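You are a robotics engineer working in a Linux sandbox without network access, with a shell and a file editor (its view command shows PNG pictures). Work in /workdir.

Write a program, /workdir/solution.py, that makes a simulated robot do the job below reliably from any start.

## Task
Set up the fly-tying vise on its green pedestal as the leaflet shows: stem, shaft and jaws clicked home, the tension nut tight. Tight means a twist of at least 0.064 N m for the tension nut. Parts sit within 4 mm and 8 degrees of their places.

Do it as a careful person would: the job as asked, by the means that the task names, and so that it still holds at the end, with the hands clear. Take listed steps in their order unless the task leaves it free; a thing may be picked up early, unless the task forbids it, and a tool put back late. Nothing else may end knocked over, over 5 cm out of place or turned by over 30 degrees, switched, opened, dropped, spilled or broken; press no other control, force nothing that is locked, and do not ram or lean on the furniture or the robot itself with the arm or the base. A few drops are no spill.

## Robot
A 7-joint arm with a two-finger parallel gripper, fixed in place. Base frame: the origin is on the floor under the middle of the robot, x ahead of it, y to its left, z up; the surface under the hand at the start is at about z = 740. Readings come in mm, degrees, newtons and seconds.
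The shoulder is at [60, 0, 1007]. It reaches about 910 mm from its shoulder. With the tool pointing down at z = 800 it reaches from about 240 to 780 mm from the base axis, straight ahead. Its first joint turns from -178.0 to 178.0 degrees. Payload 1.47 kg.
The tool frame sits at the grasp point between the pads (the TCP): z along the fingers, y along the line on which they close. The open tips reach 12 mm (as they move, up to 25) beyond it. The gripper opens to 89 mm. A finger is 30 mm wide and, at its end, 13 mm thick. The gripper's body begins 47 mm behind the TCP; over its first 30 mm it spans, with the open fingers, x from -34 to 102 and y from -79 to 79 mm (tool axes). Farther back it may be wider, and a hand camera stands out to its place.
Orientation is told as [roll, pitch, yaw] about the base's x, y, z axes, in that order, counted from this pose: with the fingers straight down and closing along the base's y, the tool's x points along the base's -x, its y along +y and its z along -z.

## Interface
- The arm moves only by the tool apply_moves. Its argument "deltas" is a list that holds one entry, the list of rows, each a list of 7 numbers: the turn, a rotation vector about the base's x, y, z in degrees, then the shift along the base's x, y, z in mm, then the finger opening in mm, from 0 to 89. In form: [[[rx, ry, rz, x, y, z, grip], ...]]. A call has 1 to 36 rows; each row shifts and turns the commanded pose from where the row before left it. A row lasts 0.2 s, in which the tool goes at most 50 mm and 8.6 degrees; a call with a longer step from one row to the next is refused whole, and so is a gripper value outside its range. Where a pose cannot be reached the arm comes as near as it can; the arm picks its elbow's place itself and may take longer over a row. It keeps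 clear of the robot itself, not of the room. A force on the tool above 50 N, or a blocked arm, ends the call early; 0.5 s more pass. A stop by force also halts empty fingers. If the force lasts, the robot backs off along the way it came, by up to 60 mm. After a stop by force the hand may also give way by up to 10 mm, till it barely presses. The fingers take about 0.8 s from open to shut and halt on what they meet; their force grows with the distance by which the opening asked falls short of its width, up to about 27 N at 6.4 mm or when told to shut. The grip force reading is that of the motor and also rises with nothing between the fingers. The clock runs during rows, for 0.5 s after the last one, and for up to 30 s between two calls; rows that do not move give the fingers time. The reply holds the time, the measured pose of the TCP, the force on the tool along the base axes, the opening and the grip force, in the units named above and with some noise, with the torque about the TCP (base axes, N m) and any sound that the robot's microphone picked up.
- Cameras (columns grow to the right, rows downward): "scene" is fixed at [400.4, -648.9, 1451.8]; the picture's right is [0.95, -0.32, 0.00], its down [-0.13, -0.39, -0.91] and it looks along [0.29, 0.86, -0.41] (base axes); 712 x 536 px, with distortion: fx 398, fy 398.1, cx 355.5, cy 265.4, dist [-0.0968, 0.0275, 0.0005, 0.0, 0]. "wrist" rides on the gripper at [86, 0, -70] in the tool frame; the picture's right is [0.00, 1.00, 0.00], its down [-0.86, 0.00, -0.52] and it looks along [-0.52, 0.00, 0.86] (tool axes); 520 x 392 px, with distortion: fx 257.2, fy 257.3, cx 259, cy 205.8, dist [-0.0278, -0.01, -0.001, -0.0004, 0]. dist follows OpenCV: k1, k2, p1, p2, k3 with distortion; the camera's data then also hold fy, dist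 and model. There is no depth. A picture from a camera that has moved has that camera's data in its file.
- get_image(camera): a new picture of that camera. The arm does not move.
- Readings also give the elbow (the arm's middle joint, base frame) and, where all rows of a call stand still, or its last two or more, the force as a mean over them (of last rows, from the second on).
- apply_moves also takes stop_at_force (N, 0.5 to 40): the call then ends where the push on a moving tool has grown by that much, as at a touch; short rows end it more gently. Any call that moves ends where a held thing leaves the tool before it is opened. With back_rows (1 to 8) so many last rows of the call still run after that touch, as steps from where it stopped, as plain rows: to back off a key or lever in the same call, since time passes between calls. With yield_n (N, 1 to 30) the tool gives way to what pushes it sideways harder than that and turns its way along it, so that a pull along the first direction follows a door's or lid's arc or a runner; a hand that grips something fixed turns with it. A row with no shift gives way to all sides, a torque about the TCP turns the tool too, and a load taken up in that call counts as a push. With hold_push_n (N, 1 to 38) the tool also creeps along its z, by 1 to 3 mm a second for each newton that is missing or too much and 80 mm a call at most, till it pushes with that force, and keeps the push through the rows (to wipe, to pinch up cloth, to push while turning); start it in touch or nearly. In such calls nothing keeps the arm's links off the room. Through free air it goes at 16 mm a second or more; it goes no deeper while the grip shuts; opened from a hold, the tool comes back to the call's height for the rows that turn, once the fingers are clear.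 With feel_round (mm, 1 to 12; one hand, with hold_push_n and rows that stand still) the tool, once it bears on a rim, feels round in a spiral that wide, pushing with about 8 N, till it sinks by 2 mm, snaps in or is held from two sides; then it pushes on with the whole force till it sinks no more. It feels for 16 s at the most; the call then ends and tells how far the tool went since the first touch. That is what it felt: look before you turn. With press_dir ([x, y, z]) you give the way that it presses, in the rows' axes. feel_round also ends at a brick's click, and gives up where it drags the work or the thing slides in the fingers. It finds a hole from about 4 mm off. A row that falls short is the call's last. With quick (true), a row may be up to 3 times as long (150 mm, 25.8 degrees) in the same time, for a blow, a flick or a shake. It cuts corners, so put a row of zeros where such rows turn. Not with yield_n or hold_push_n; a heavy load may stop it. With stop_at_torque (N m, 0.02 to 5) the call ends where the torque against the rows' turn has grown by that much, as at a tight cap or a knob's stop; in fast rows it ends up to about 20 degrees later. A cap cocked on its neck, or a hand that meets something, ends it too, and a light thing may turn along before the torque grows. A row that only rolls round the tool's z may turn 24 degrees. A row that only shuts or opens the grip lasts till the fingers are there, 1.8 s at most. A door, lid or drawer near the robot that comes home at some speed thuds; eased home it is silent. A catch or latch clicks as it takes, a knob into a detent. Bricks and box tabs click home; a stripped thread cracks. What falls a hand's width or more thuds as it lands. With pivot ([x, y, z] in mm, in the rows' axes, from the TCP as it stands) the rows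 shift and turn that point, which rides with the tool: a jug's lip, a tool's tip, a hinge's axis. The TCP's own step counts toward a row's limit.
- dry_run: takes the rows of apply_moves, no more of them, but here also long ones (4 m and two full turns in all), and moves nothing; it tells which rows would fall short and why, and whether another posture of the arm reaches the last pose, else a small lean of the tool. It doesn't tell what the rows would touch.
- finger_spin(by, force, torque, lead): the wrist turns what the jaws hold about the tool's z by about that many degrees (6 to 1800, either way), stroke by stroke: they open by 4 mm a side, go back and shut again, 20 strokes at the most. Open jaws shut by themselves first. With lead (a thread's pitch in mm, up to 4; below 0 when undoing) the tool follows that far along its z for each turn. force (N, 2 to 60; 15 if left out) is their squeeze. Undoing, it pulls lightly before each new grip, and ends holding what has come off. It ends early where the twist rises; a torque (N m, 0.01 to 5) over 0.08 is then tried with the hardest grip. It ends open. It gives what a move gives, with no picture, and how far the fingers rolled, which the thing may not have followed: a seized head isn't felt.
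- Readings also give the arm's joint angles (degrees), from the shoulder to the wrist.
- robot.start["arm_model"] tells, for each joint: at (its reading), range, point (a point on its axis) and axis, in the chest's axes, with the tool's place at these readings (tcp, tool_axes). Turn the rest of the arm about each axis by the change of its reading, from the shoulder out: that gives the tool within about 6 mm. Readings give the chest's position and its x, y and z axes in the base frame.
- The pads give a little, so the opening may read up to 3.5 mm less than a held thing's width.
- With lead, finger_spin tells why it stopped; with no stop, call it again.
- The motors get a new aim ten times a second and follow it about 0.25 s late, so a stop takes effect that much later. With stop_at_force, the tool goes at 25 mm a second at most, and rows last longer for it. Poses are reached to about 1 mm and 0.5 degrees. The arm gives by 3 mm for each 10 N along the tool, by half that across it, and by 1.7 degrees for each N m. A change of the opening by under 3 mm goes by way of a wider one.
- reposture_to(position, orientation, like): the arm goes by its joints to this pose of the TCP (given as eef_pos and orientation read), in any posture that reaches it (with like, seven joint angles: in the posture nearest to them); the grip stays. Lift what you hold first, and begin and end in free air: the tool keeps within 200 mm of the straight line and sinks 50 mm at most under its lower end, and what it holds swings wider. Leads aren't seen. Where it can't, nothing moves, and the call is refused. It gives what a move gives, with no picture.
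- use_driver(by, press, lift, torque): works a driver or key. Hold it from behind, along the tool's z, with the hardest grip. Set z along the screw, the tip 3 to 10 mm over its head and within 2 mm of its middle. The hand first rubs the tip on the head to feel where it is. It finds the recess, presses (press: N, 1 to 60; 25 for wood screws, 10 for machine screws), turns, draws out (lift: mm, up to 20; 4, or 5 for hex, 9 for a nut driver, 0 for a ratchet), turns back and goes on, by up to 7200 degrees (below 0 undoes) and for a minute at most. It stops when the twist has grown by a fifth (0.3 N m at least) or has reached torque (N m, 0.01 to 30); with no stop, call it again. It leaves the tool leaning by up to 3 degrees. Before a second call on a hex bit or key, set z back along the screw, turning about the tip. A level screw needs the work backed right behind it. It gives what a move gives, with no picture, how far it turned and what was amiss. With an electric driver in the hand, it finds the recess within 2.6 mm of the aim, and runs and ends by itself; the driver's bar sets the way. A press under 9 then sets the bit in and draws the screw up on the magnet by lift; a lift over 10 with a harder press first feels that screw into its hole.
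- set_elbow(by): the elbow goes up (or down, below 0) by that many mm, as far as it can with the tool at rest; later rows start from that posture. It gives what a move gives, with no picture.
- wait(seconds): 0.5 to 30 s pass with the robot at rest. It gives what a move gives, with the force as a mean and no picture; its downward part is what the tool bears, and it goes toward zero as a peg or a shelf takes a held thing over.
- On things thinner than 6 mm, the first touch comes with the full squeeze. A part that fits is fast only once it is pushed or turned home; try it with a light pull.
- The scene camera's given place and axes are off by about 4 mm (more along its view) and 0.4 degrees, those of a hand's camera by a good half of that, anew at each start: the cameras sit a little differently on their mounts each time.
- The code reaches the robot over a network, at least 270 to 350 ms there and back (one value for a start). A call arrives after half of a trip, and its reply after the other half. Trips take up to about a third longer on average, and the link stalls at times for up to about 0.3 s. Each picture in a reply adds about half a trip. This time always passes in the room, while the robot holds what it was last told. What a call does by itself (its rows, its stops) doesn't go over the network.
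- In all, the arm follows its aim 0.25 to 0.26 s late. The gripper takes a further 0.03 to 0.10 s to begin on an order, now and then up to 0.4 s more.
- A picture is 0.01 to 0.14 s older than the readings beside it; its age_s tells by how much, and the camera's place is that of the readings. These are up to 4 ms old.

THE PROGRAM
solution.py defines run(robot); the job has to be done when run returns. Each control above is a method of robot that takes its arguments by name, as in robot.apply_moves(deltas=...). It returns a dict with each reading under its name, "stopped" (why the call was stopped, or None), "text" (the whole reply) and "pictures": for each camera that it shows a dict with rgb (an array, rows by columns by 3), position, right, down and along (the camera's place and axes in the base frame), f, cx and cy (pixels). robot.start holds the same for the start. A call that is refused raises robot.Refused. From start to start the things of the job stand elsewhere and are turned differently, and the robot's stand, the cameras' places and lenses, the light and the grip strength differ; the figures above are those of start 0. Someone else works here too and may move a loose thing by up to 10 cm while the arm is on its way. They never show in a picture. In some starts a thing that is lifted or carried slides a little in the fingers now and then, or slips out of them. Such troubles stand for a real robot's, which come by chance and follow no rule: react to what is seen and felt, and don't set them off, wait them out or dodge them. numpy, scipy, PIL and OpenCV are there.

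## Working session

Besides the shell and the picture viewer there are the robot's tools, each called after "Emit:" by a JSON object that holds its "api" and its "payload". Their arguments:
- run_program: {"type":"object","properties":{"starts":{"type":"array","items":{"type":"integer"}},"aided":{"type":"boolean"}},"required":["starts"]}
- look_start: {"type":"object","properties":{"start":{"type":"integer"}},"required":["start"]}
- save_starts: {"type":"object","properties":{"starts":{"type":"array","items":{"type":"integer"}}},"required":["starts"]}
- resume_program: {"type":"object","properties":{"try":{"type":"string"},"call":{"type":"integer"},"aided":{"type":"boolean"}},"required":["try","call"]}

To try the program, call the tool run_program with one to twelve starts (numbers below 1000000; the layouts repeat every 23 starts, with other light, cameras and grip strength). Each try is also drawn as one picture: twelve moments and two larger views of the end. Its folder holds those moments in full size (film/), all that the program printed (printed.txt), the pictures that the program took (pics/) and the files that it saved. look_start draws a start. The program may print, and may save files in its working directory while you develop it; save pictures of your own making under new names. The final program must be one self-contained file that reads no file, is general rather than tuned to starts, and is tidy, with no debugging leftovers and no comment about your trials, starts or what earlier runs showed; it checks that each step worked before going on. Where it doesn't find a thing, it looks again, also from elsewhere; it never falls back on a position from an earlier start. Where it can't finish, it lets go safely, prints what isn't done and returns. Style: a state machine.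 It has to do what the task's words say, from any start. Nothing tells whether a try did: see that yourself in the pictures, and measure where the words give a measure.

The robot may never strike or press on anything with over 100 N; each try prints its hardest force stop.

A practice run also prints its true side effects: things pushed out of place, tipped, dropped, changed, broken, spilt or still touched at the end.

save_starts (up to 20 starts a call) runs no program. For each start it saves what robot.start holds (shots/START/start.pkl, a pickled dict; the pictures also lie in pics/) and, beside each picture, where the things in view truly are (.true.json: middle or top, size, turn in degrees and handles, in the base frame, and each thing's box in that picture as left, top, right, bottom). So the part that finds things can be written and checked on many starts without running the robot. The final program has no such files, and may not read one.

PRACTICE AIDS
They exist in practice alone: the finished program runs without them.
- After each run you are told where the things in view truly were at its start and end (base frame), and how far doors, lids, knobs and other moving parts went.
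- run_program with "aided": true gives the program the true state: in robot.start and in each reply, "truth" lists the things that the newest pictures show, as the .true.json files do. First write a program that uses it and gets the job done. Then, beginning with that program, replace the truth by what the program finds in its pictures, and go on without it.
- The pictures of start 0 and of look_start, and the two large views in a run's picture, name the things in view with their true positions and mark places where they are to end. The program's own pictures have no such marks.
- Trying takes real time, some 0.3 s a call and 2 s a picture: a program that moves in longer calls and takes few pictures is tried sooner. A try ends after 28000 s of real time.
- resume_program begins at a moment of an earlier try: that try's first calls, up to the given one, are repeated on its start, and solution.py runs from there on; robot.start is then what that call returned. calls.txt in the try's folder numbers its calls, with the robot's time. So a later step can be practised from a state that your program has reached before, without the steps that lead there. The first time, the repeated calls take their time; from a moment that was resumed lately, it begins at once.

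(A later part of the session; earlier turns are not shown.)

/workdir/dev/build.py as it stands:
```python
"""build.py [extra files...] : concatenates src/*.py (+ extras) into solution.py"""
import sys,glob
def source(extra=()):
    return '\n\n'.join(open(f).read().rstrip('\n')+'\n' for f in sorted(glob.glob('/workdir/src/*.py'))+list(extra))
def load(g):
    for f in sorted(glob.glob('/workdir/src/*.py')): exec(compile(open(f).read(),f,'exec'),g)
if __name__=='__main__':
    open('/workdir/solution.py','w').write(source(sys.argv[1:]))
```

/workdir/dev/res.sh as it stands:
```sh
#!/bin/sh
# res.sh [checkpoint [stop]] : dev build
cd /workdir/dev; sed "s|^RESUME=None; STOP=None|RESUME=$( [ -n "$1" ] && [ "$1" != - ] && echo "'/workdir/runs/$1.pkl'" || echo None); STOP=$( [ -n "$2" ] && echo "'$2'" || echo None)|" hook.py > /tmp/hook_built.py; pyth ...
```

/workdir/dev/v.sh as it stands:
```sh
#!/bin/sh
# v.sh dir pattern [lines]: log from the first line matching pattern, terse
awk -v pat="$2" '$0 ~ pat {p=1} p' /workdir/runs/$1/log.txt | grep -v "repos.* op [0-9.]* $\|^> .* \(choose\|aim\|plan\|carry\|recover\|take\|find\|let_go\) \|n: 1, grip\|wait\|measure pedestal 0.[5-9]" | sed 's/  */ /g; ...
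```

```bash
cd /workdir/dev; W=170 ./v.sh 055_start144 "close sight" 70 | grep -v "measure \(ped\|sight arm\)\|board" | head -24; grep -A9 "> .* carry" ../runs/055_start144/log.txt | head -12 | cut -c1-170
```

```text
 close sight plate 0.66 [448.4 539.6 741.7] r[ 29.7 110.9 110.1] moved [ 1. -0. 2.] up [ 0. 1. -0.01] h 0.0 err [1. 0.7 0.5] 3
 plan park g2.7 c3.5 lean 0/0 short 3.0 w 84.5 [ 0. -13.7 31. ] r[-69.3 -69.3 -69.3] up [-0. -1. -0.] 5s
 measure sight plate 0.73 moved [-0.1 0.1 -2. ] [-0.1 0.1 0.1] err [ 0.9 0.8 -1.4] 1
 880 {saf: 4, sum: [-0.2, -0.3, -40.0], n: 14, grip: 89.0} [463.9, 566.7, 759.4] F [-0.3, 0.7, -0.4] op 88.8 
 881 {saf: 2, sum: [-0.0, -0.0, -9.4], n: 14, grip: 89.0} [463.6, 567.5, 752.8] F [-0.4, -0.6, 0.9] op 88.8 stopped in row 13: touch; the commanded pose now lies on the r
 885 {saf: 8, sum: [0.0, 0.0, 45.0], n: 16} [464.5, 567.7, 797.5] F [-0.5, 0.2, 0.6] op 84.2 
 slid True true [ 0.4 -0.1 -0.6] 0.47 -> 0.72 [0. 0. 0.6] [ 0. -1.5 0. ]
 plan park g2.7 c2.8 lean -1/2 short 3.0 w 84.5 [ 0. -13.8 29.9] r[-68.2 -68.2 -70. ] up [-0. -1. -0.] 2s
 889 repos [382.8, 520.1, 802.1] F [-0.3, 0.0, -0.5] op 0.1 stopped: the held thing left the tool; 
! SETBACK 889 carry sight plate it slipped out of the fingers
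 measure bobbin cradle 0.53 moved [ 0.1 0. -0. ] [-0. 0. 0.9] rel [-0.4 0.2 -1.5] r[ 2.7 -1.9 90.9] err [ 0.2 0.4 -1.1] 3
> 910 hunt sight plate cpu 28
 hunt ['sight plate'] ['[355.7 538.6 750.2] r[68.9 76.9 61.9]']
 close sight plate 0.67 [355.2 538.4 751.5] r[68.5 76.2 62.5] moved [-0.5 -0.1 1.7] up [-0.1 0.99 -0.09] h 0.0 err [-0.7 -0.5 -0.5] 3
 plan fit g1.4 c1.8 lean 6/83 short 0 w 84.5 [ 0. -12.1 32. ] r[-72.9 -72.9 -66.8] up [ 0. -0. 1.] 1s
 measure sight plate 0.68 moved [ 0.4 -0.2 -2.3] [ 0.1 0.8 -0. ] err [-0.2 -0.7 -2.3] 1
 934 {saf: 4, sum: [-0.2, -4.2, -39.8], n: 14, grip: 89.0} [386.4, 539.8, 764.7] F [0.2, -0.1, -0.1] op 88.4 
 935 {saf: 2, sum: [-0.0, -0.5, -9.6], n: 14, grip: 89.0} [386.5, 540.6, 757.2] F [0.3, -0.4, 1.2] op 88.4 stopped in row 14: touch; the commanded pose now lies on the ro
 939 {saf: 8, sum: [0.0, 0.0, 45.0], n: 16} [387.9, 540.5, 802.2] F [0.1, 0.2, 0.1] op 84.2 left -62.7 side [ 105.2 -144.7 8.4] 
 slid False true [-1.6 -0.2 0.2] 0.57
> 946 slot_in sight plate cpu 39
 948 {push: 4, n: 21} [515.4, 393.3, 892.5] F [0.1, 0.2, 4.4] op 84.2 left 1.0 side [-0.9 -0.4 0. ] 
 949 {push: 4, n: 4} [515.1, 393.4, 892.5] F [-0.4, -0.8, 2.3] op 84.2 left 1.0 side [-0.9 -0.5 0. ] 
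 950 {push: 1, n: 4} [514.7, 393.8, 892.3] F [0.0, 0.6, 2.1] op 84.2 left 2.0 side [-0.5 0. -0. ] 
> 885 carry sight plate cpu 20
   886 repos  t 1558.1 [442.3, 535.6, 794.9] F [0.1, 0.3, -0.1] op 84.2 
   887 repos  t 1560.1 [382.8, 519.8, 801.8] F [-0.2, -0.3, 0.4] op 84.2 
 slid True true [ 0.4 -0.1 -0.6] 0.47 -> 0.72 [0.  0.  0.6] [ 0.  -1.5  0. ]
> 888 plan sight plate cpu 22
 plan park g2.7 c2.8 lean -1/2 short 3.0 w 84.5 [  0.  -13.8  29.9] r[-68.2 -68.2 -70. ] up [-0. -1. -0.] 2s
> 888 carry sight plate cpu 23
   889 repos  t 1564.8 [382.8, 520.1, 802.1] F [-0.3, 0.0, -0.5] op 0.1 stopped: the held thing left the tool; the commanded pose is now the measured one
! SETBACK 889 carry sight plate it slipped out of the fingers
> 889 recover sight plate cpu 23
   890 wait {seconds: 0.5} t 1566.1 [383.1, 519.7, 800.7] F [0.6, -0.3, 0.8] op 0.1 
   891 apply {sum: [0.0, 0.0, 0.0], n: 1, grip: 9.1} t 1567.3 [383.2, 519.7, 800.8] F [0.3, -0.7, -0.8] op 10.0 
```

```bash
cd /workdir/dev; ./res.sh
```

```text
RESUME=None; STOP=None
```

Emit:
{"api": "run_program", "payload": {"starts": [213,214,215,217,218,219,225,226,228,229,208,209], "aided": true}}

```text
start 213: the program ran to its end; ended at 2267 s after 1173 calls; force stops 0; side effects: none; picture: runs/056_start213/film.png
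truly, at the start (base frame, mm): vise pedestal middle [502.0, 327.0, 759.0], turned -64.0 degrees; thread spool middle [349.0, 383.0, 754.0], turned -37.0 degrees; thread spool middle [296.0, 329.0, 754.0], turned -89.0 degrees; stacker cup middle [355.0, 203.0, 756.0], turned -13.0 degrees; stacker funnel middle [602.0, 393.0, 758.0], turned 153.0 degrees; stop collar middle [413.0, 244.0, 745.0], turned 23.0 degrees; bobbin cradle middle [255.0, 697.0, 784.0], turned -44.0 degrees; spacer sleeve middle [198.0, 593.0, 756.0], turned -131.0 degrees; sight plate arm middle [400.0, 709.0, 751.0], turned 47.0 degrees; sight plate middle [283.0, 608.0, 779.0], turned -45.0 degrees; vise head middle [616.0, 201.0, 769.0], turned -125.0 degrees; friction washer middle [286.0, 242.0, 742.0], turned -140.0 degrees; crank handle middle [436.0, 153.0, 746.0], turned 103.0 degrees; vise stem middle [223.0, 654.0, 824.0], turned -45.0 degrees; rotary shaft middle [722.0, 126.0, 770.0], turned -125.0 degrees; tension nut middle [585.0, 70.0, 761.0], turned -35.0 degrees
truly, at the end (base frame, mm): vise pedestal middle [502.0, 327.0, 759.0], turned -64.0 degrees; thread spool middle [462.0, 331.0, 770.0], turned -44.0 degrees; thread spool middle [479.0, 296.0, 770.0], turned -104.0 degrees; stacker cup middle [446.0, 369.0, 772.0], turned -10.0 degrees; stacker funnel middle [446.0, 368.0, 782.0], turned 153.0 degrees; bobbin cradle middle [508.0, 352.0, 869.0], turned -63.0 degrees; sight plate arm middle [534.0, 348.0, 864.0], turned -63.0 degrees; sight plate middle [534.0, 402.0, 890.0], turned -63.0 degrees; vise head middle [539.0, 291.0, 912.0], turned -153.0 degrees; crank handle middle [549.0, 270.0, 950.0], turned 26.0 degrees; vise stem middle [540.0, 290.0, 832.0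], turned -63.0 degrees; rotary shaft middle [536.0, 297.0, 905.0], turned -153.0 degrees; tension nut middle [554.0, 260.0, 921.0], turned -57.0 degrees; vise jaw middle [507.0, 348.0, 901.0], turned -153.0 degrees; head parts board middle [637.0, 82.0, 764.0], turned -35.0 degrees; stem parts board middle [223.0, 520.0, 754.0], turned -45.0 degrees
The vise is set up.
calls 1170 t 2266 cpu 330 real 2735

start 214: the program ran to its end; ended at 2314 s after 1168 calls; force stops 0; side effects: none; picture: runs/056_start214/film.png
truly, at the start (base frame, mm): vise pedestal middle [305.0, 267.0, 759.0], turned -139.0 degrees; thread spool middle [58.0, 387.0, 754.0], turned -151.0 degrees; thread spool middle [-6.0, 526.0, 754.0], turned 159.0 degrees; stacker cup middle [736.0, 287.0, 756.0], turned 131.0 degrees; stacker funnel middle [382.0, 149.0, 758.0], turned 180.0 degrees; stop collar middle [155.0, 293.0, 745.0], turned -93.0 degrees; bobbin cradle middle [480.0, 374.0, 784.0], turned 167.0 degrees; spacer sleeve middle [292.0, 635.0, 748.0], turned -69.0 degrees; sight plate arm middle [296.0, 459.0, 759.0], turned -102.0 degrees; sight plate middle [248.0, 573.0, 779.0], turned -45.0 degrees; vise head middle [591.0, 187.0, 769.0], turned -128.0 degrees; friction washer middle [484.0, 22.0, 754.0], turned -150.0 degrees; crank handle middle [478.0, -57.0, 746.0], turned 44.0 degrees; vise stem middle [188.0, 619.0, 824.0], turned -45.0 degrees; rotary shaft middle [694.0, 108.0, 770.0], turned -128.0 degrees; tension nut middle [556.0, 57.0, 761.0], turned -38.0 degrees
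truly, at the end (base frame, mm): vise pedestal middle [377.0, 250.0, 759.0], turned -89.0 degrees; thread spool middle [343.0, 272.0, 770.0], turned -126.0 degrees; thread spool middle [344.0, 232.0, 770.0], turned 152.0 degrees; stacker cup middle [344.0, 312.0, 772.0], turned -149.0 degrees; stacker funnel middle [344.0, 313.0, 782.0], turned -104.0 degrees; stop collar middle [396.0, 201.0, 821.0], turned -152.0 degrees; bobbin cradle middle [396.0, 271.0, 869.0], turned -91.0 degrees; spacer sleeve middle [395.0, 201.0, 849.0], turned -106.0 degrees; sight plate arm middle [415.0, 255.0, 864.0], turned -89.0 degrees; sight plate middle [439.0, 304.0, 891.0], turned -89.0 degrees; vise head middle [395.0, 202.0, 912.0], turned -179.0 degrees; friction washer middle [396.0, 185.0, 920.0], turned -179.0 degrees; crank handle middle [396.0, 179.0, 950.0], turned 1.0 degrees; vise stem middle [395.0, 201.0, 832.0], turned -89.0 degrees; rotary shaft middle [395.0, 209.0, 905.0], turned -179.0 degrees; tension nut middle [396.0, 168.0, 921.0], turned -176.0 degrees
The vise is set up.
calls 1168 t 2314 cpu 355 real 2856

start 215: the program ran to its end; ended at 2263 s after 1149 calls; force stops 0; side effects: none; picture: runs/056_start215/film.png
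truly, at the start (base frame, mm): vise pedestal middle [468.0, 351.0, 759.0], turned 75.0 degrees; thread spool middle [59.0, 612.0, 754.0], turned -28.0 degrees; thread spool middle [3.0, 545.0, 754.0], turned -91.0 degrees; stacker cup middle [459.0, 52.0, 764.0], turned 18.0 degrees; stacker funnel middle [620.0, -89.0, 766.0], turned 175.0 degrees; stop collar middle [290.0, 268.0, 745.0], turned -35.0 degrees; bobbin cradle middle [205.0, 420.0, 792.0], turned -33.0 degrees; spacer sleeve middle [248.0, 268.0, 747.0], turned -133.0 degrees; sight plate arm middle [369.0, 507.0, 756.0], turned -117.0 degrees; sight plate middle [245.0, 562.0, 779.0], turned -33.0 degrees; vise head middle [554.0, 171.0, 769.0], turned -127.0 degrees; friction washer middle [723.0, 223.0, 742.0], turned -85.0 degrees; crank handle middle [667.0, 4.0, 754.0], turned -6.0 degrees; vise stem middle [176.0, 595.0, 824.0], turned -33.0 degrees; rotary shaft middle [657.0, 93.0, 770.0], turned -127.0 degrees; tension nut middle [519.0, 41.0, 761.0], turned -37.0 degrees
truly, at the end (base frame, mm): vise pedestal middle [397.0, 316.0, 759.0], turned 124.0 degrees; thread spool middle [437.0, 317.0, 770.0], turned -39.0 degrees; thread spool middle [415.0, 350.0, 770.0], turned -102.0 degrees; stacker cup middle [459.0, 282.0, 772.0], turned 63.0 degrees; stacker funnel middle [459.0, 282.0, 782.0], turned -94.0 degrees; stop collar middle [354.0, 347.0, 821.0], turned -38.0 degrees; bobbin cradle middle [393.0, 289.0, 869.0], turned 123.0 degrees; sight plate arm middle [368.0, 291.0, 864.0], turned 124.0 degrees; sight plate middle [374.0, 237.0, 890.0], turned -55.0 degrees; vise head middle [355.0, 346.0, 912.0], turned 34.0 degrees; crank handle middle [342.0, 365.0, 950.0], turned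 -146.0 degrees; vise stem middle [354.0, 347.0, 832.0], turned -56.0 degrees; rotary shaft middle [359.0, 341.0, 905.0], turned 34.0 degrees; tension nut middle [336.0, 374.0, 921.0], turned 34.0 degrees; vise jaw middle [395.0, 294.0, 901.0], turned 34.0 degrees; stem parts board middle [204.0, 463.0, 754.0], turned -33.0 degrees
The vise is set up.
calls 1149 t 2262 cpu 347 real 2891

start 217: the program ran to its end; ended at 2279 s after 1115 calls; force stops 0; side effects: none; picture: runs/056_start217/film.png
truly, at the start (base frame, mm): vise pedestal middle [430.0, -84.0, 759.0], turned 79.0 degrees; thread spool middle [331.0, 391.0, 754.0], turned -94.0 degrees; thread spool middle [483.0, 422.0, 754.0], turned 91.0 degrees; stacker cup middle [307.0, -249.0, 756.0], turned 133.0 degrees; stacker funnel middle [405.0, -412.0, 766.0], turned -83.0 degrees; stop collar middle [302.0, 199.0, 753.0], turned 22.0 degrees; bobbin cradle middle [588.0, -91.0, 784.0], turned 66.0 degrees; spacer sleeve middle [606.0, 122.0, 748.0], turned 173.0 degrees; sight plate arm middle [463.0, 99.0, 756.0], turned 94.0 degrees; sight plate middle [530.0, 230.0, 779.0], turned -90.0 degrees; vise head middle [580.0, -244.0, 769.0], turned -172.0 degrees; friction washer middle [558.0, -343.0, 750.0], turned -32.0 degrees; crank handle middle [294.0, -174.0, 746.0], turned -58.0 degrees; vise stem middle [520.0, 305.0, 824.0], turned -90.0 degrees; rotary shaft middle [598.0, -372.0, 770.0], turned -172.0 degrees; tension nut middle [463.0, -312.0, 761.0], turned -82.0 degrees
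truly, at the end (base frame, mm): vise pedestal middle [430.0, -84.0, 759.0], turned 79.0 degrees; thread spool middle [460.0, -112.0, 770.0], turned -162.0 degrees; thread spool middle [467.0, -72.0, 770.0], turned 50.0 degrees; stacker cup middle [450.0, -151.0, 772.0], turned 174.0 degrees; stacker funnel middle [450.0, -151.0, 782.0], turned -25.0 degrees; stop collar middle [422.0, -32.0, 821.0], turned -31.0 degrees; bobbin cradle middle [408.0, -100.0, 869.0], turned 79.0 degrees; sight plate arm middle [391.0, -81.0, 864.0], turned 79.0 degrees; sight plate middle [358.0, -123.0, 890.0], turned -101.0 degrees; vise head middle [422.0, -33.0, 912.0], turned -10.0 degrees; friction washer middle [424.0, -16.0, 920.0], turned -9.0 degrees; crank handle middle [425.0, -10.0, 950.0], turned 170.0 degrees; rotary shaft middle [420.0, -40.0, 905.0], turned -10.0 degrees; tension nut middle [427.0, 1.0, 921.0], turned -9.0 degrees; vise jaw middle [414.0, -98.0, 901.0], turned -10.0 degrees; stem parts board middle [425.0, 210.0, 754.0], turned -90.0 degrees
The vise is set up.
calls 1115 t 2278 cpu 343 real 2784

start 218: the program ran to its end; ended at 2221 s after 1159 calls; force stops 0; side effects: none; picture: runs/056_start218/film.png
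truly, at the start (base frame, mm): vise pedestal middle [385.0, 294.0, 759.0], turned -48.0 degrees; thread spool middle [4.0, 597.0, 754.0], turned -147.0 degrees; thread spool middle [252.0, 251.0, 754.0], turned -29.0 degrees; stacker cup middle [215.0, 301.0, 756.0], turned -94.0 degrees; stacker funnel middle [490.0, 370.0, 758.0], turned 173.0 degrees; stop collar middle [528.0, 424.0, 745.0], turned 135.0 degrees; bobbin cradle middle [139.0, 470.0, 792.0], turned -45.0 degrees; spacer sleeve middle [238.0, 355.0, 748.0], turned 24.0 degrees; sight plate arm middle [363.0, 503.0, 751.0], turned -56.0 degrees; sight plate middle [206.0, 601.0, 779.0], turned -45.0 degrees; vise head middle [565.0, 234.0, 769.0], turned -131.0 degrees; friction washer middle [409.0, 10.0, 742.0], turned -38.0 degrees; crank handle middle [353.0, 154.0, 746.0], turned -77.0 degrees; vise stem middle [145.0, 647.0, 824.0], turned -45.0 degrees; rotary shaft middle [663.0, 149.0, 770.0], turned -131.0 degrees; tension nut middle [522.0, 106.0, 761.0], turned -41.0 degrees
truly, at the end (base frame, mm): vise pedestal middle [385.0, 294.0, 759.0], turned -48.0 degrees; thread spool middle [346.0, 287.0, 770.0], turned 118.0 degrees; thread spool middle [372.0, 258.0, 770.0], turned -32.0 degrees; stacker cup middle [320.0, 319.0, 772.0], turned -112.0 degrees; stacker funnel middle [320.0, 319.0, 782.0], turned -179.0 degrees; stop collar middle [432.0, 269.0, 821.0], turned 142.0 degrees; bobbin cradle middle [386.0, 321.0, 869.0], turned -49.0 degrees; spacer sleeve middle [432.0, 269.0, 848.0], turned -3.0 degrees; sight plate arm middle [412.0, 324.0, 864.0], turned -49.0 degrees; sight plate middle [399.0, 375.0, 890.0], turned -49.0 degrees; vise head middle [431.0, 270.0,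 912.0], turned -139.0 degrees; crank handle middle [447.0, 253.0, 950.0], turned 42.0 degrees; vise stem middle [432.0, 269.0, 832.0], turned -49.0 degrees; rotary shaft middle [426.0, 275.0, 905.0], turned -139.0 degrees; tension nut middle [453.0, 244.0, 921.0], turned -24.0 degrees; vise jaw middle [385.0, 316.0, 901.0], turned -139.0 degrees
The vise is set up.
calls 1159 t 2220 cpu 346 real 2813

start 219: the program ran to its end; ended at 2541 s after 1294 calls; force stops 0; side effects: none; picture: runs/056_start219/film.png
truly, at the start (base frame, mm): vise pedestal middle [423.0, 247.0, 759.0], turned 103.0 degrees; thread spool middle [475.0, 484.0, 754.0], turned 125.0 degrees; thread spool middle [143.0, 620.0, 754.0], turned 36.0 degrees; stacker cup middle [684.0, -20.0, 764.0], turned 112.0 degrees; stacker funnel middle [573.0, 314.0, 758.0], turned 51.0 degrees; stop collar middle [511.0, 419.0, 745.0], turned -161.0 degrees; bobbin cradle middle [236.0, 431.0, 792.0], turned -48.0 degrees; spacer sleeve middle [481.0, 532.0, 748.0], turned -165.0 degrees; sight plate arm middle [278.0, 512.0, 759.0], turned 132.0 degrees; sight plate middle [310.0, 559.0, 779.0], turned -48.0 degrees; vise head middle [682.0, 227.0, 769.0], turned -131.0 degrees; friction washer middle [370.0, 110.0, 742.0], turned 111.0 degrees; crank handle middle [760.0, 43.0, 754.0], turned -176.0 degrees; vise stem middle [252.0, 608.0, 824.0], turned -48.0 degrees; rotary shaft middle [779.0, 142.0, 770.0], turned -131.0 degrees; tension nut middle [638.0, 99.0, 761.0], turned -41.0 degrees
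truly, at the end (base frame, mm): vise pedestal middle [408.0, 236.0, 759.0], turned 115.0 degrees; thread spool middle [448.0, 230.0, 770.0], turned 108.0 degrees; thread spool middle [431.0, 266.0, 770.0], turned -14.0 degrees; stacker cup middle [464.0, 193.0, 772.0], turned 144.0 degrees; stacker funnel middle [464.0, 193.0, 782.0], turned 68.0 degrees; stop collar middle [370.0, 273.0, 821.0], turned -170.0 degrees; bobbin cradle middle [401.0, 210.0, 869.0], turned 116.0 degrees; spacer sleeve middle [370.0, 273.0, 848.0], turned -155.0 degrees; sight plate arm middle [375.0, 215.0, 864.0], turned 115.0 degrees; sight plate middle [373.0, 161.0, 890.0], turned -65.0 degrees; vise head middle [370.0, 272.0, 912.0], turned 25.0 degrees; friction washer middle [363.0, 287.0, 920.0], turned -156.0 degrees; crank handle middle [360.0, 293.0, 950.0], turned -155.0 degrees; vise stem middle [370.0, 273.0, 832.0], turned -65.0 degrees; rotary shaft middle [373.0, 265.0, 905.0], turned 25.0 degrees; tension nut middle [356.0, 302.0, 920.0], turned 25.0 degrees
spacer sleeve: it slipped out of the fingers
sight arm: it slipped out of the fingers
head: it slipped out of the fingers
The vise is set up.
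calls 1294 t 2541 cpu 366 real 3036

start 225: the program ran to its end; ended at 2700 s after 1334 calls; force stops 0; side effects: none; picture: runs/056_start225/film.png
truly, at the start (base frame, mm): vise pedestal middle [436.0, 422.0, 759.0], turned -138.0 degrees; thread spool middle [247.0, 277.0, 754.0], turned 96.0 degrees; thread spool middle [372.0, 519.0, 754.0], turned 91.0 degrees; stacker cup middle [341.0, 235.0, 756.0], turned -121.0 degrees; stacker funnel middle [395.0, 176.0, 758.0], turned 20.0 degrees; stop collar middle [300.0, 333.0, 745.0], turned -42.0 degrees; bobbin cradle middle [263.0, 761.0, 784.0], turned 158.0 degrees; spacer sleeve middle [380.0, 292.0, 748.0], turned -121.0 degrees; sight plate arm middle [255.0, 526.0, 759.0], turned -52.0 degrees; sight plate middle [241.0, 641.0, 779.0], turned -47.0 degrees; vise head middle [672.0, 251.0, 769.0], turned -152.0 degrees; friction washer middle [263.0, 392.0, 742.0], turned -157.0 degrees; crank handle middle [600.0, 297.0, 746.0], turned 166.0 degrees; vise stem middle [182.0, 689.0, 824.0], turned -47.0 degrees; rotary shaft middle [733.0, 137.0, 770.0], turned -152.0 degrees; tension nut middle [586.0, 147.0, 761.0], turned -62.0 degrees
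truly, at the end (base frame, mm): vise pedestal middle [483.0, 408.0, 759.0], turned -101.0 degrees; thread spool middle [454.0, 436.0, 770.0], turned 136.0 degrees; thread spool middle [447.0, 397.0, 770.0], turned 111.0 degrees; stacker cup middle [464.0, 476.0, 772.0], turned -80.0 degrees; stacker funnel middle [464.0, 476.0, 782.0], turned 76.0 degrees; stop collar middle [491.0, 356.0, 821.0], turned -43.0 degrees; bobbin cradle middle [506.0, 424.0, 869.0], turned -103.0 degrees; sight plate arm middle [522.0, 405.0, 864.0], turned -102.0 degrees; sight plate middle [556.0, 447.0, 890.0], turned -102.0 degrees; vise head middle [491.0, 357.0, 912.0], turned 168.0 degrees; crank handle middle [486.0, 335.0, 950.0], turned -12.0 degrees; vise stem middle [491.0, 356.0, 832.0], turned -102.0 degrees; rotary shaft middle [492.0, 364.0, 905.0], turned 168.0 degrees; tension nut middle [484.0, 324.0, 921.0], turned -11.0 degrees; vise jaw middle [501.0, 422.0, 901.0], turned 168.0 degrees; stem parts board middle [178.0, 554.0, 754.0], turned -47.0 degrees
The vise is set up.
calls 1334 t 2699 cpu 381 real 2994

start 226: the program ran to its end; ended at 2529 s after 1266 calls; force stops 0; side effects: none; picture: runs/056_start226/film.png
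truly, at the start (base frame, mm): vise pedestal middle [299.0, 333.0, 759.0], turned 134.0 degrees; thread spool middle [498.0, 443.0, 754.0], turned -43.0 degrees; thread spool middle [59.0, 568.0, 762.0], turned -154.0 degrees; stacker cup middle [507.0, 163.0, 764.0], turned 40.0 degrees; stacker funnel middle [321.0, 179.0, 758.0], turned 95.0 degrees; stop collar middle [337.0, 657.0, 745.0], turned -149.0 degrees; bobbin cradle middle [118.0, 720.0, 784.0], turned -135.0 degrees; spacer sleeve middle [201.0, 271.0, 748.0], turned 54.0 degrees; sight plate arm middle [119.0, 492.0, 759.0], turned 134.0 degrees; sight plate middle [212.0, 608.0, 779.0], turned -45.0 degrees; vise head middle [532.0, 332.0, 769.0], turned -137.0 degrees; friction washer middle [625.0, 290.0, 750.0], turned -76.0 degrees; crank handle middle [416.0, 39.0, 746.0], turned -112.0 degrees; vise stem middle [152.0, 654.0, 824.0], turned -45.0 degrees; rotary shaft middle [620.0, 238.0, 770.0], turned -137.0 degrees; tension nut middle [475.0, 210.0, 761.0], turned -47.0 degrees
truly, at the end (base frame, mm): vise pedestal middle [299.0, 333.0, 759.0], turned 134.0 degrees; thread spool middle [339.0, 341.0, 770.0], turned -26.0 degrees; thread spool middle [311.0, 369.0, 770.0], turned 157.0 degrees; stacker cup middle [366.0, 310.0, 772.0], turned 58.0 degrees; stacker funnel middle [366.0, 310.0, 782.0], turned 113.0 degrees; stop collar middle [251.0, 356.0, 821.0], turned -125.0 degrees; bobbin cradle middle [299.0, 305.0, 869.0], turned 133.0 degrees; spacer sleeve middle [251.0, 356.0, 848.0], turned 48.0 degrees; sight plate arm middle [275.0, 302.0, 864.0], turned 135.0 degrees; sight plate middle [291.0, 251.0, 890.0], turned -45.0 degrees; vise head middle [252.0, 355.0,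 912.0], turned 45.0 degrees; friction washer middle [240.0, 367.0, 920.0], turned 0.0 degrees; crank handle middle [236.0, 371.0, 949.0], turned -135.0 degrees; vise stem middle [251.0, 356.0, 832.0], turned -45.0 degrees; rotary shaft middle [257.0, 350.0, 905.0], turned 45.0 degrees; tension nut middle [228.0, 379.0, 920.0], turned 45.0 degrees
stop collar: it slipped out of the fingers
jaws: it slipped out of the fingers
The vise is set up.
calls 1266 t 2528 cpu 384 real 2967

start 228: the program ran to its end; ended at 2657 s after 1326 calls; force stops 0; side effects: none; picture: runs/056_start228/film.png
truly, at the start (base frame, mm): vise pedestal middle [555.0, -14.0, 759.0], turned 161.0 degrees; thread spool middle [631.0, 133.0, 754.0], turned 176.0 degrees; thread spool middle [505.0, 324.0, 762.0], turned -177.0 degrees; stacker cup middle [417.0, 34.0, 756.0], turned 169.0 degrees; stacker funnel middle [356.0, 32.0, 758.0], turned 74.0 degrees; stop collar middle [608.0, 424.0, 745.0], turned -66.0 degrees; bobbin cradle middle [344.0, 466.0, 784.0], turned -116.0 degrees; spacer sleeve middle [326.0, 177.0, 748.0], turned -97.0 degrees; sight plate arm middle [479.0, 205.0, 759.0], turned 177.0 degrees; sight plate middle [580.0, 280.0, 779.0], turned -90.0 degrees; vise head middle [618.0, -181.0, 769.0], turned 173.0 degrees; friction washer middle [469.0, -460.0, 742.0], turned 175.0 degrees; crank handle middle [407.0, -357.0, 752.0], turned -6.0 degrees; vise stem middle [570.0, 355.0, 824.0], turned -90.0 degrees; rotary shaft middle [603.0, -309.0, 770.0], turned 173.0 degrees; tension nut middle [488.0, -216.0, 761.0], turned -97.0 degrees
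truly, at the end (base frame, mm): vise pedestal middle [566.0, 12.0, 759.0], turned 142.0 degrees; thread spool middle [572.0, 50.0, 770.0], turned 173.0 degrees; stop collar middle [516.0, 28.0, 821.0], turned -101.0 degrees; bobbin cradle middle [571.0, -14.0, 869.0], turned 143.0 degrees; sight plate arm middle [547.0, -21.0, 864.0], turned 143.0 degrees; sight plate middle [571.0, -69.0, 890.0], turned 144.0 degrees; vise head middle [517.0, 28.0, 912.0], turned 54.0 degrees; friction washer middle [503.0, 37.0, 920.0], turned -126.0 degrees; crank handle middle [497.0, 41.0, 949.0], turned -126.0 degrees; vise stem middle [515.0, 28.0, 832.0], turned -126.0 degrees; rotary shaft middle [522.0, 24.0, 905.0], turned 54.0 degrees; tension nut middle [489.0, 47.0, 920.0], turned -125.0 degrees; vise jaw middle [572.0, -8.0, 902.0], turned 54.0 degrees; stem parts board middle [475.0, 260.0, 754.0], turned -90.0 degrees; head parts board middle [523.0, -256.0, 764.0], turned -97.0 degrees
stacker cup: it slipped out of the fingers
sight arm: it slipped out of the fingers
shaft: it slipped out of the fingers
The vise is set up.
calls 1326 t 2656 cpu 391 real 3013

start 229: the program ran to its end; ended at 2462 s after 1245 calls; force stops 0; side effects: none; picture: runs/056_start229/film.png
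truly, at the start (base frame, mm): vise pedestal middle [373.0, 350.0, 759.0], turned -131.0 degrees; thread spool middle [130.0, 450.0, 754.0], turned 13.0 degrees; thread spool middle [191.0, 360.0, 754.0], turned 142.0 degrees; stacker cup middle [721.0, 271.0, 764.0], turned 145.0 degrees; stacker funnel middle [543.0, 302.0, 749.0], turned -160.0 degrees; stop collar middle [75.0, 608.0, 745.0], turned -137.0 degrees; bobbin cradle middle [280.0, 512.0, 792.0], turned -47.0 degrees; spacer sleeve middle [492.0, 424.0, 748.0], turned 50.0 degrees; sight plate arm middle [335.0, 579.0, 759.0], turned 137.0 degrees; sight plate middle [351.0, 641.0, 779.0], turned -47.0 degrees; vise head middle [680.0, 255.0, 769.0], turned -132.0 degrees; friction washer middle [574.0, -9.0, 742.0], turned 123.0 degrees; crank handle middle [521.0, 263.0, 746.0], turned -12.0 degrees; vise stem middle [292.0, 689.0, 824.0], turned -47.0 degrees; rotary shaft middle [776.0, 168.0, 770.0], turned -132.0 degrees; tension nut middle [634.0, 128.0, 761.0], turned -42.0 degrees
truly, at the end (base frame, mm): vise pedestal middle [418.0, 319.0, 759.0], turned -94.0 degrees; thread spool middle [386.0, 343.0, 770.0], turned 30.0 degrees; thread spool middle [383.0, 303.0, 770.0], turned 160.0 degrees; stacker cup middle [391.0, 383.0, 772.0], turned -165.0 degrees; stacker funnel middle [391.0, 383.0, 782.0], turned -123.0 degrees; stop collar middle [432.0, 268.0, 821.0], turned -178.0 degrees; bobbin cradle middle [437.0, 338.0, 869.0], turned -93.0 degrees; spacer sleeve middle [432.0, 268.0, 848.0], turned 60.0 degrees; sight plate arm middle [456.0, 321.0, 864.0], turned -94.0 degrees; sight plate middle [484.0, 368.0, 890.0], turned -93.0 degrees; vise head middle [433.0, 269.0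, 912.0], turned 176.0 degrees; crank handle middle [431.0, 246.0, 949.0], turned -4.0 degrees; vise stem middle [432.0, 268.0, 832.0], turned -94.0 degrees; tension nut middle [430.0, 235.0, 920.0], turned -4.0 degrees; vise jaw middle [433.0, 335.0, 902.0], turned 176.0 degrees; stem parts board middle [288.0, 555.0, 754.0], turned -47.0 degrees
The vise is set up.
calls 1245 t 2462 cpu 440 real 3027

start 208: the program ran to its end; ended at 3195 s after 1566 calls; force stops 0; side effects: none; picture: runs/056_start208/film.png
truly, at the start (base frame, mm): vise pedestal middle [545.0, 237.0, 759.0], turned -135.0 degrees; thread spool middle [175.0, 629.0, 754.0], turned -150.0 degrees; thread spool middle [109.0, 578.0, 754.0], turned -67.0 degrees; stacker cup middle [696.0, 139.0, 764.0], turned 168.0 degrees; stacker funnel middle [463.0, 118.0, 758.0], turned 6.0 degrees; stop collar middle [60.0, 395.0, 745.0], turned -35.0 degrees; bobbin cradle middle [341.0, 209.0, 784.0], turned -32.0 degrees; spacer sleeve middle [382.0, 302.0, 748.0], turned 158.0 degrees; sight plate arm middle [401.0, 468.0, 756.0], turned -174.0 degrees; sight plate middle [303.0, 535.0, 779.0], turned -46.0 degrees; vise head middle [647.0, 148.0, 769.0], turned -134.0 degrees; friction washer middle [687.0, -1.0, 750.0], turned 45.0 degrees; crank handle middle [632.0, -114.0, 752.0], turned 85.0 degrees; vise stem middle [243.0, 582.0, 824.0], turned -46.0 degrees; rotary shaft middle [740.0, 58.0, 770.0], turned -134.0 degrees; tension nut middle [597.0, 22.0, 761.0], turned -44.0 degrees
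truly, at the end (base frame, mm): vise pedestal middle [518.0, 243.0, 759.0], turned -117.0 degrees; thread spool middle [497.0, 278.0, 770.0], turned 148.0 degrees; thread spool middle [479.0, 243.0, 770.0], turned -94.0 degrees; stacker cup middle [518.0, 314.0, 772.0], turned -165.0 degrees; stacker funnel middle [519.0, 314.0, 782.0], turned 33.0 degrees; stop collar middle [511.0, 191.0, 821.0], turned -108.0 degrees; bobbin cradle middle [543.0, 253.0, 869.0], turned -118.0 degrees; spacer sleeve middle [511.0, 190.0, 849.0], turned 146.0 degrees; sight plate arm middle [554.0, 229.0, 864.0], turned -118.0 degrees; sight plate middle [599.0, 260.0, 890.0], turned -117.0 degrees; vise head middle [512.0, 192.0, 912.0], turned 150.0 degrees; crank handle middle [500.0, 171.0, 949.0], turned 149.0 degrees; vise stem middle [511.0, 190.0, 832.0], turned -121.0 degrees; rotary shaft middle [515.0, 198.0, 905.0], turned 150.0 degrees; tension nut middle [495.0, 162.0, 920.0], turned 65.0 degrees; vise jaw middle [542.0, 250.0, 902.0], turned 150.0 degrees
stem: it slipped out of the fingers
stem: the fingers met something on their way
stem: the fingers met something on their way
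stem: the fingers met something on their way
stem: the hand has no room for it
stem: the hand has no room for it
crank: it slipped out of the fingers
The vise is set up.
calls 1566 t 3194 cpu 731 real 3790

start 209: the program ran to its end; ended at 2759 s after 1395 calls; force stops 0; side effects: none; picture: runs/056_start209/film.png
truly, at the start (base frame, mm): vise pedestal middle [512.0, -35.0, 759.0], turned -6.0 degrees; thread spool middle [289.0, 455.0, 754.0], turned -110.0 degrees; thread spool middle [263.0, 116.0, 754.0], turned 118.0 degrees; stacker cup middle [468.0, 82.0, 756.0], turned 149.0 degrees; stacker funnel middle [312.0, -118.0, 758.0], turned 23.0 degrees; stop collar middle [598.0, 186.0, 745.0], turned -120.0 degrees; bobbin cradle middle [360.0, 259.0, 792.0], turned -90.0 degrees; spacer sleeve middle [560.0, 111.0, 748.0], turned 55.0 degrees; sight plate arm middle [322.0, 5.0, 751.0], turned 168.0 degrees; sight plate middle [500.0, 304.0, 779.0], turned -90.0 degrees; vise head middle [524.0, -246.0, 769.0], turned 168.0 degrees; friction washer middle [452.0, -328.0, 750.0], turned -66.0 degrees; crank handle middle [298.0, -375.0, 754.0], turned -168.0 degrees; vise stem middle [490.0, 379.0, 824.0], turned -90.0 degrees; rotary shaft middle [498.0, -372.0, 770.0], turned 168.0 degrees; tension nut middle [391.0, -270.0, 761.0], turned -102.0 degrees
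truly, at the end (base frame, mm): vise pedestal middle [486.0, -22.0, 759.0], turned -87.0 degrees; thread spool middle [451.0, -2.0, 770.0], turned 105.0 degrees; thread spool middle [453.0, -41.0, 770.0], turned 11.0 degrees; stacker cup middle [451.0, 39.0, 772.0], turned 60.0 degrees; stacker funnel middle [451.0, 39.0, 782.0], turned -51.0 degrees; stop collar middle [506.0, -71.0, 821.0], turned -149.0 degrees; bobbin cradle middle [503.0, -1.0, 869.0], turned -88.0 degrees; spacer sleeve middle [506.0, -71.0, 848.0], turned 7.0 degrees; sight plate arm middle [524.0, -15.0, 864.0], turned -87.0 degrees; sight plate middle [546.0, 34.0, 890.0], turned -87.0 degrees; vise head middle [506.0, -70.0, 912.0], turned -177.0 degrees; crank handle middle [508.0, -92.0, 950.0], turned 3.0 degrees; vise stem middle [506.0, -71.0, 832.0], turned -177.0 degrees; rotary shaft middle [505.0, -63.0, 905.0], turned -177.0 degrees; tension nut middle [508.0, -103.0, 921.0], turned 2.0 degrees; vise jaw middle [498.0, -5.0, 901.0], turned -177.0 degrees
washer: the fingers met something on their way
tension nut: it slipped out of the fingers
tension nut: the fingers closed to 0.0 mm instead of 21.3
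The vise is set up.
calls 1392 t 2759 cpu 437 real 3183
```

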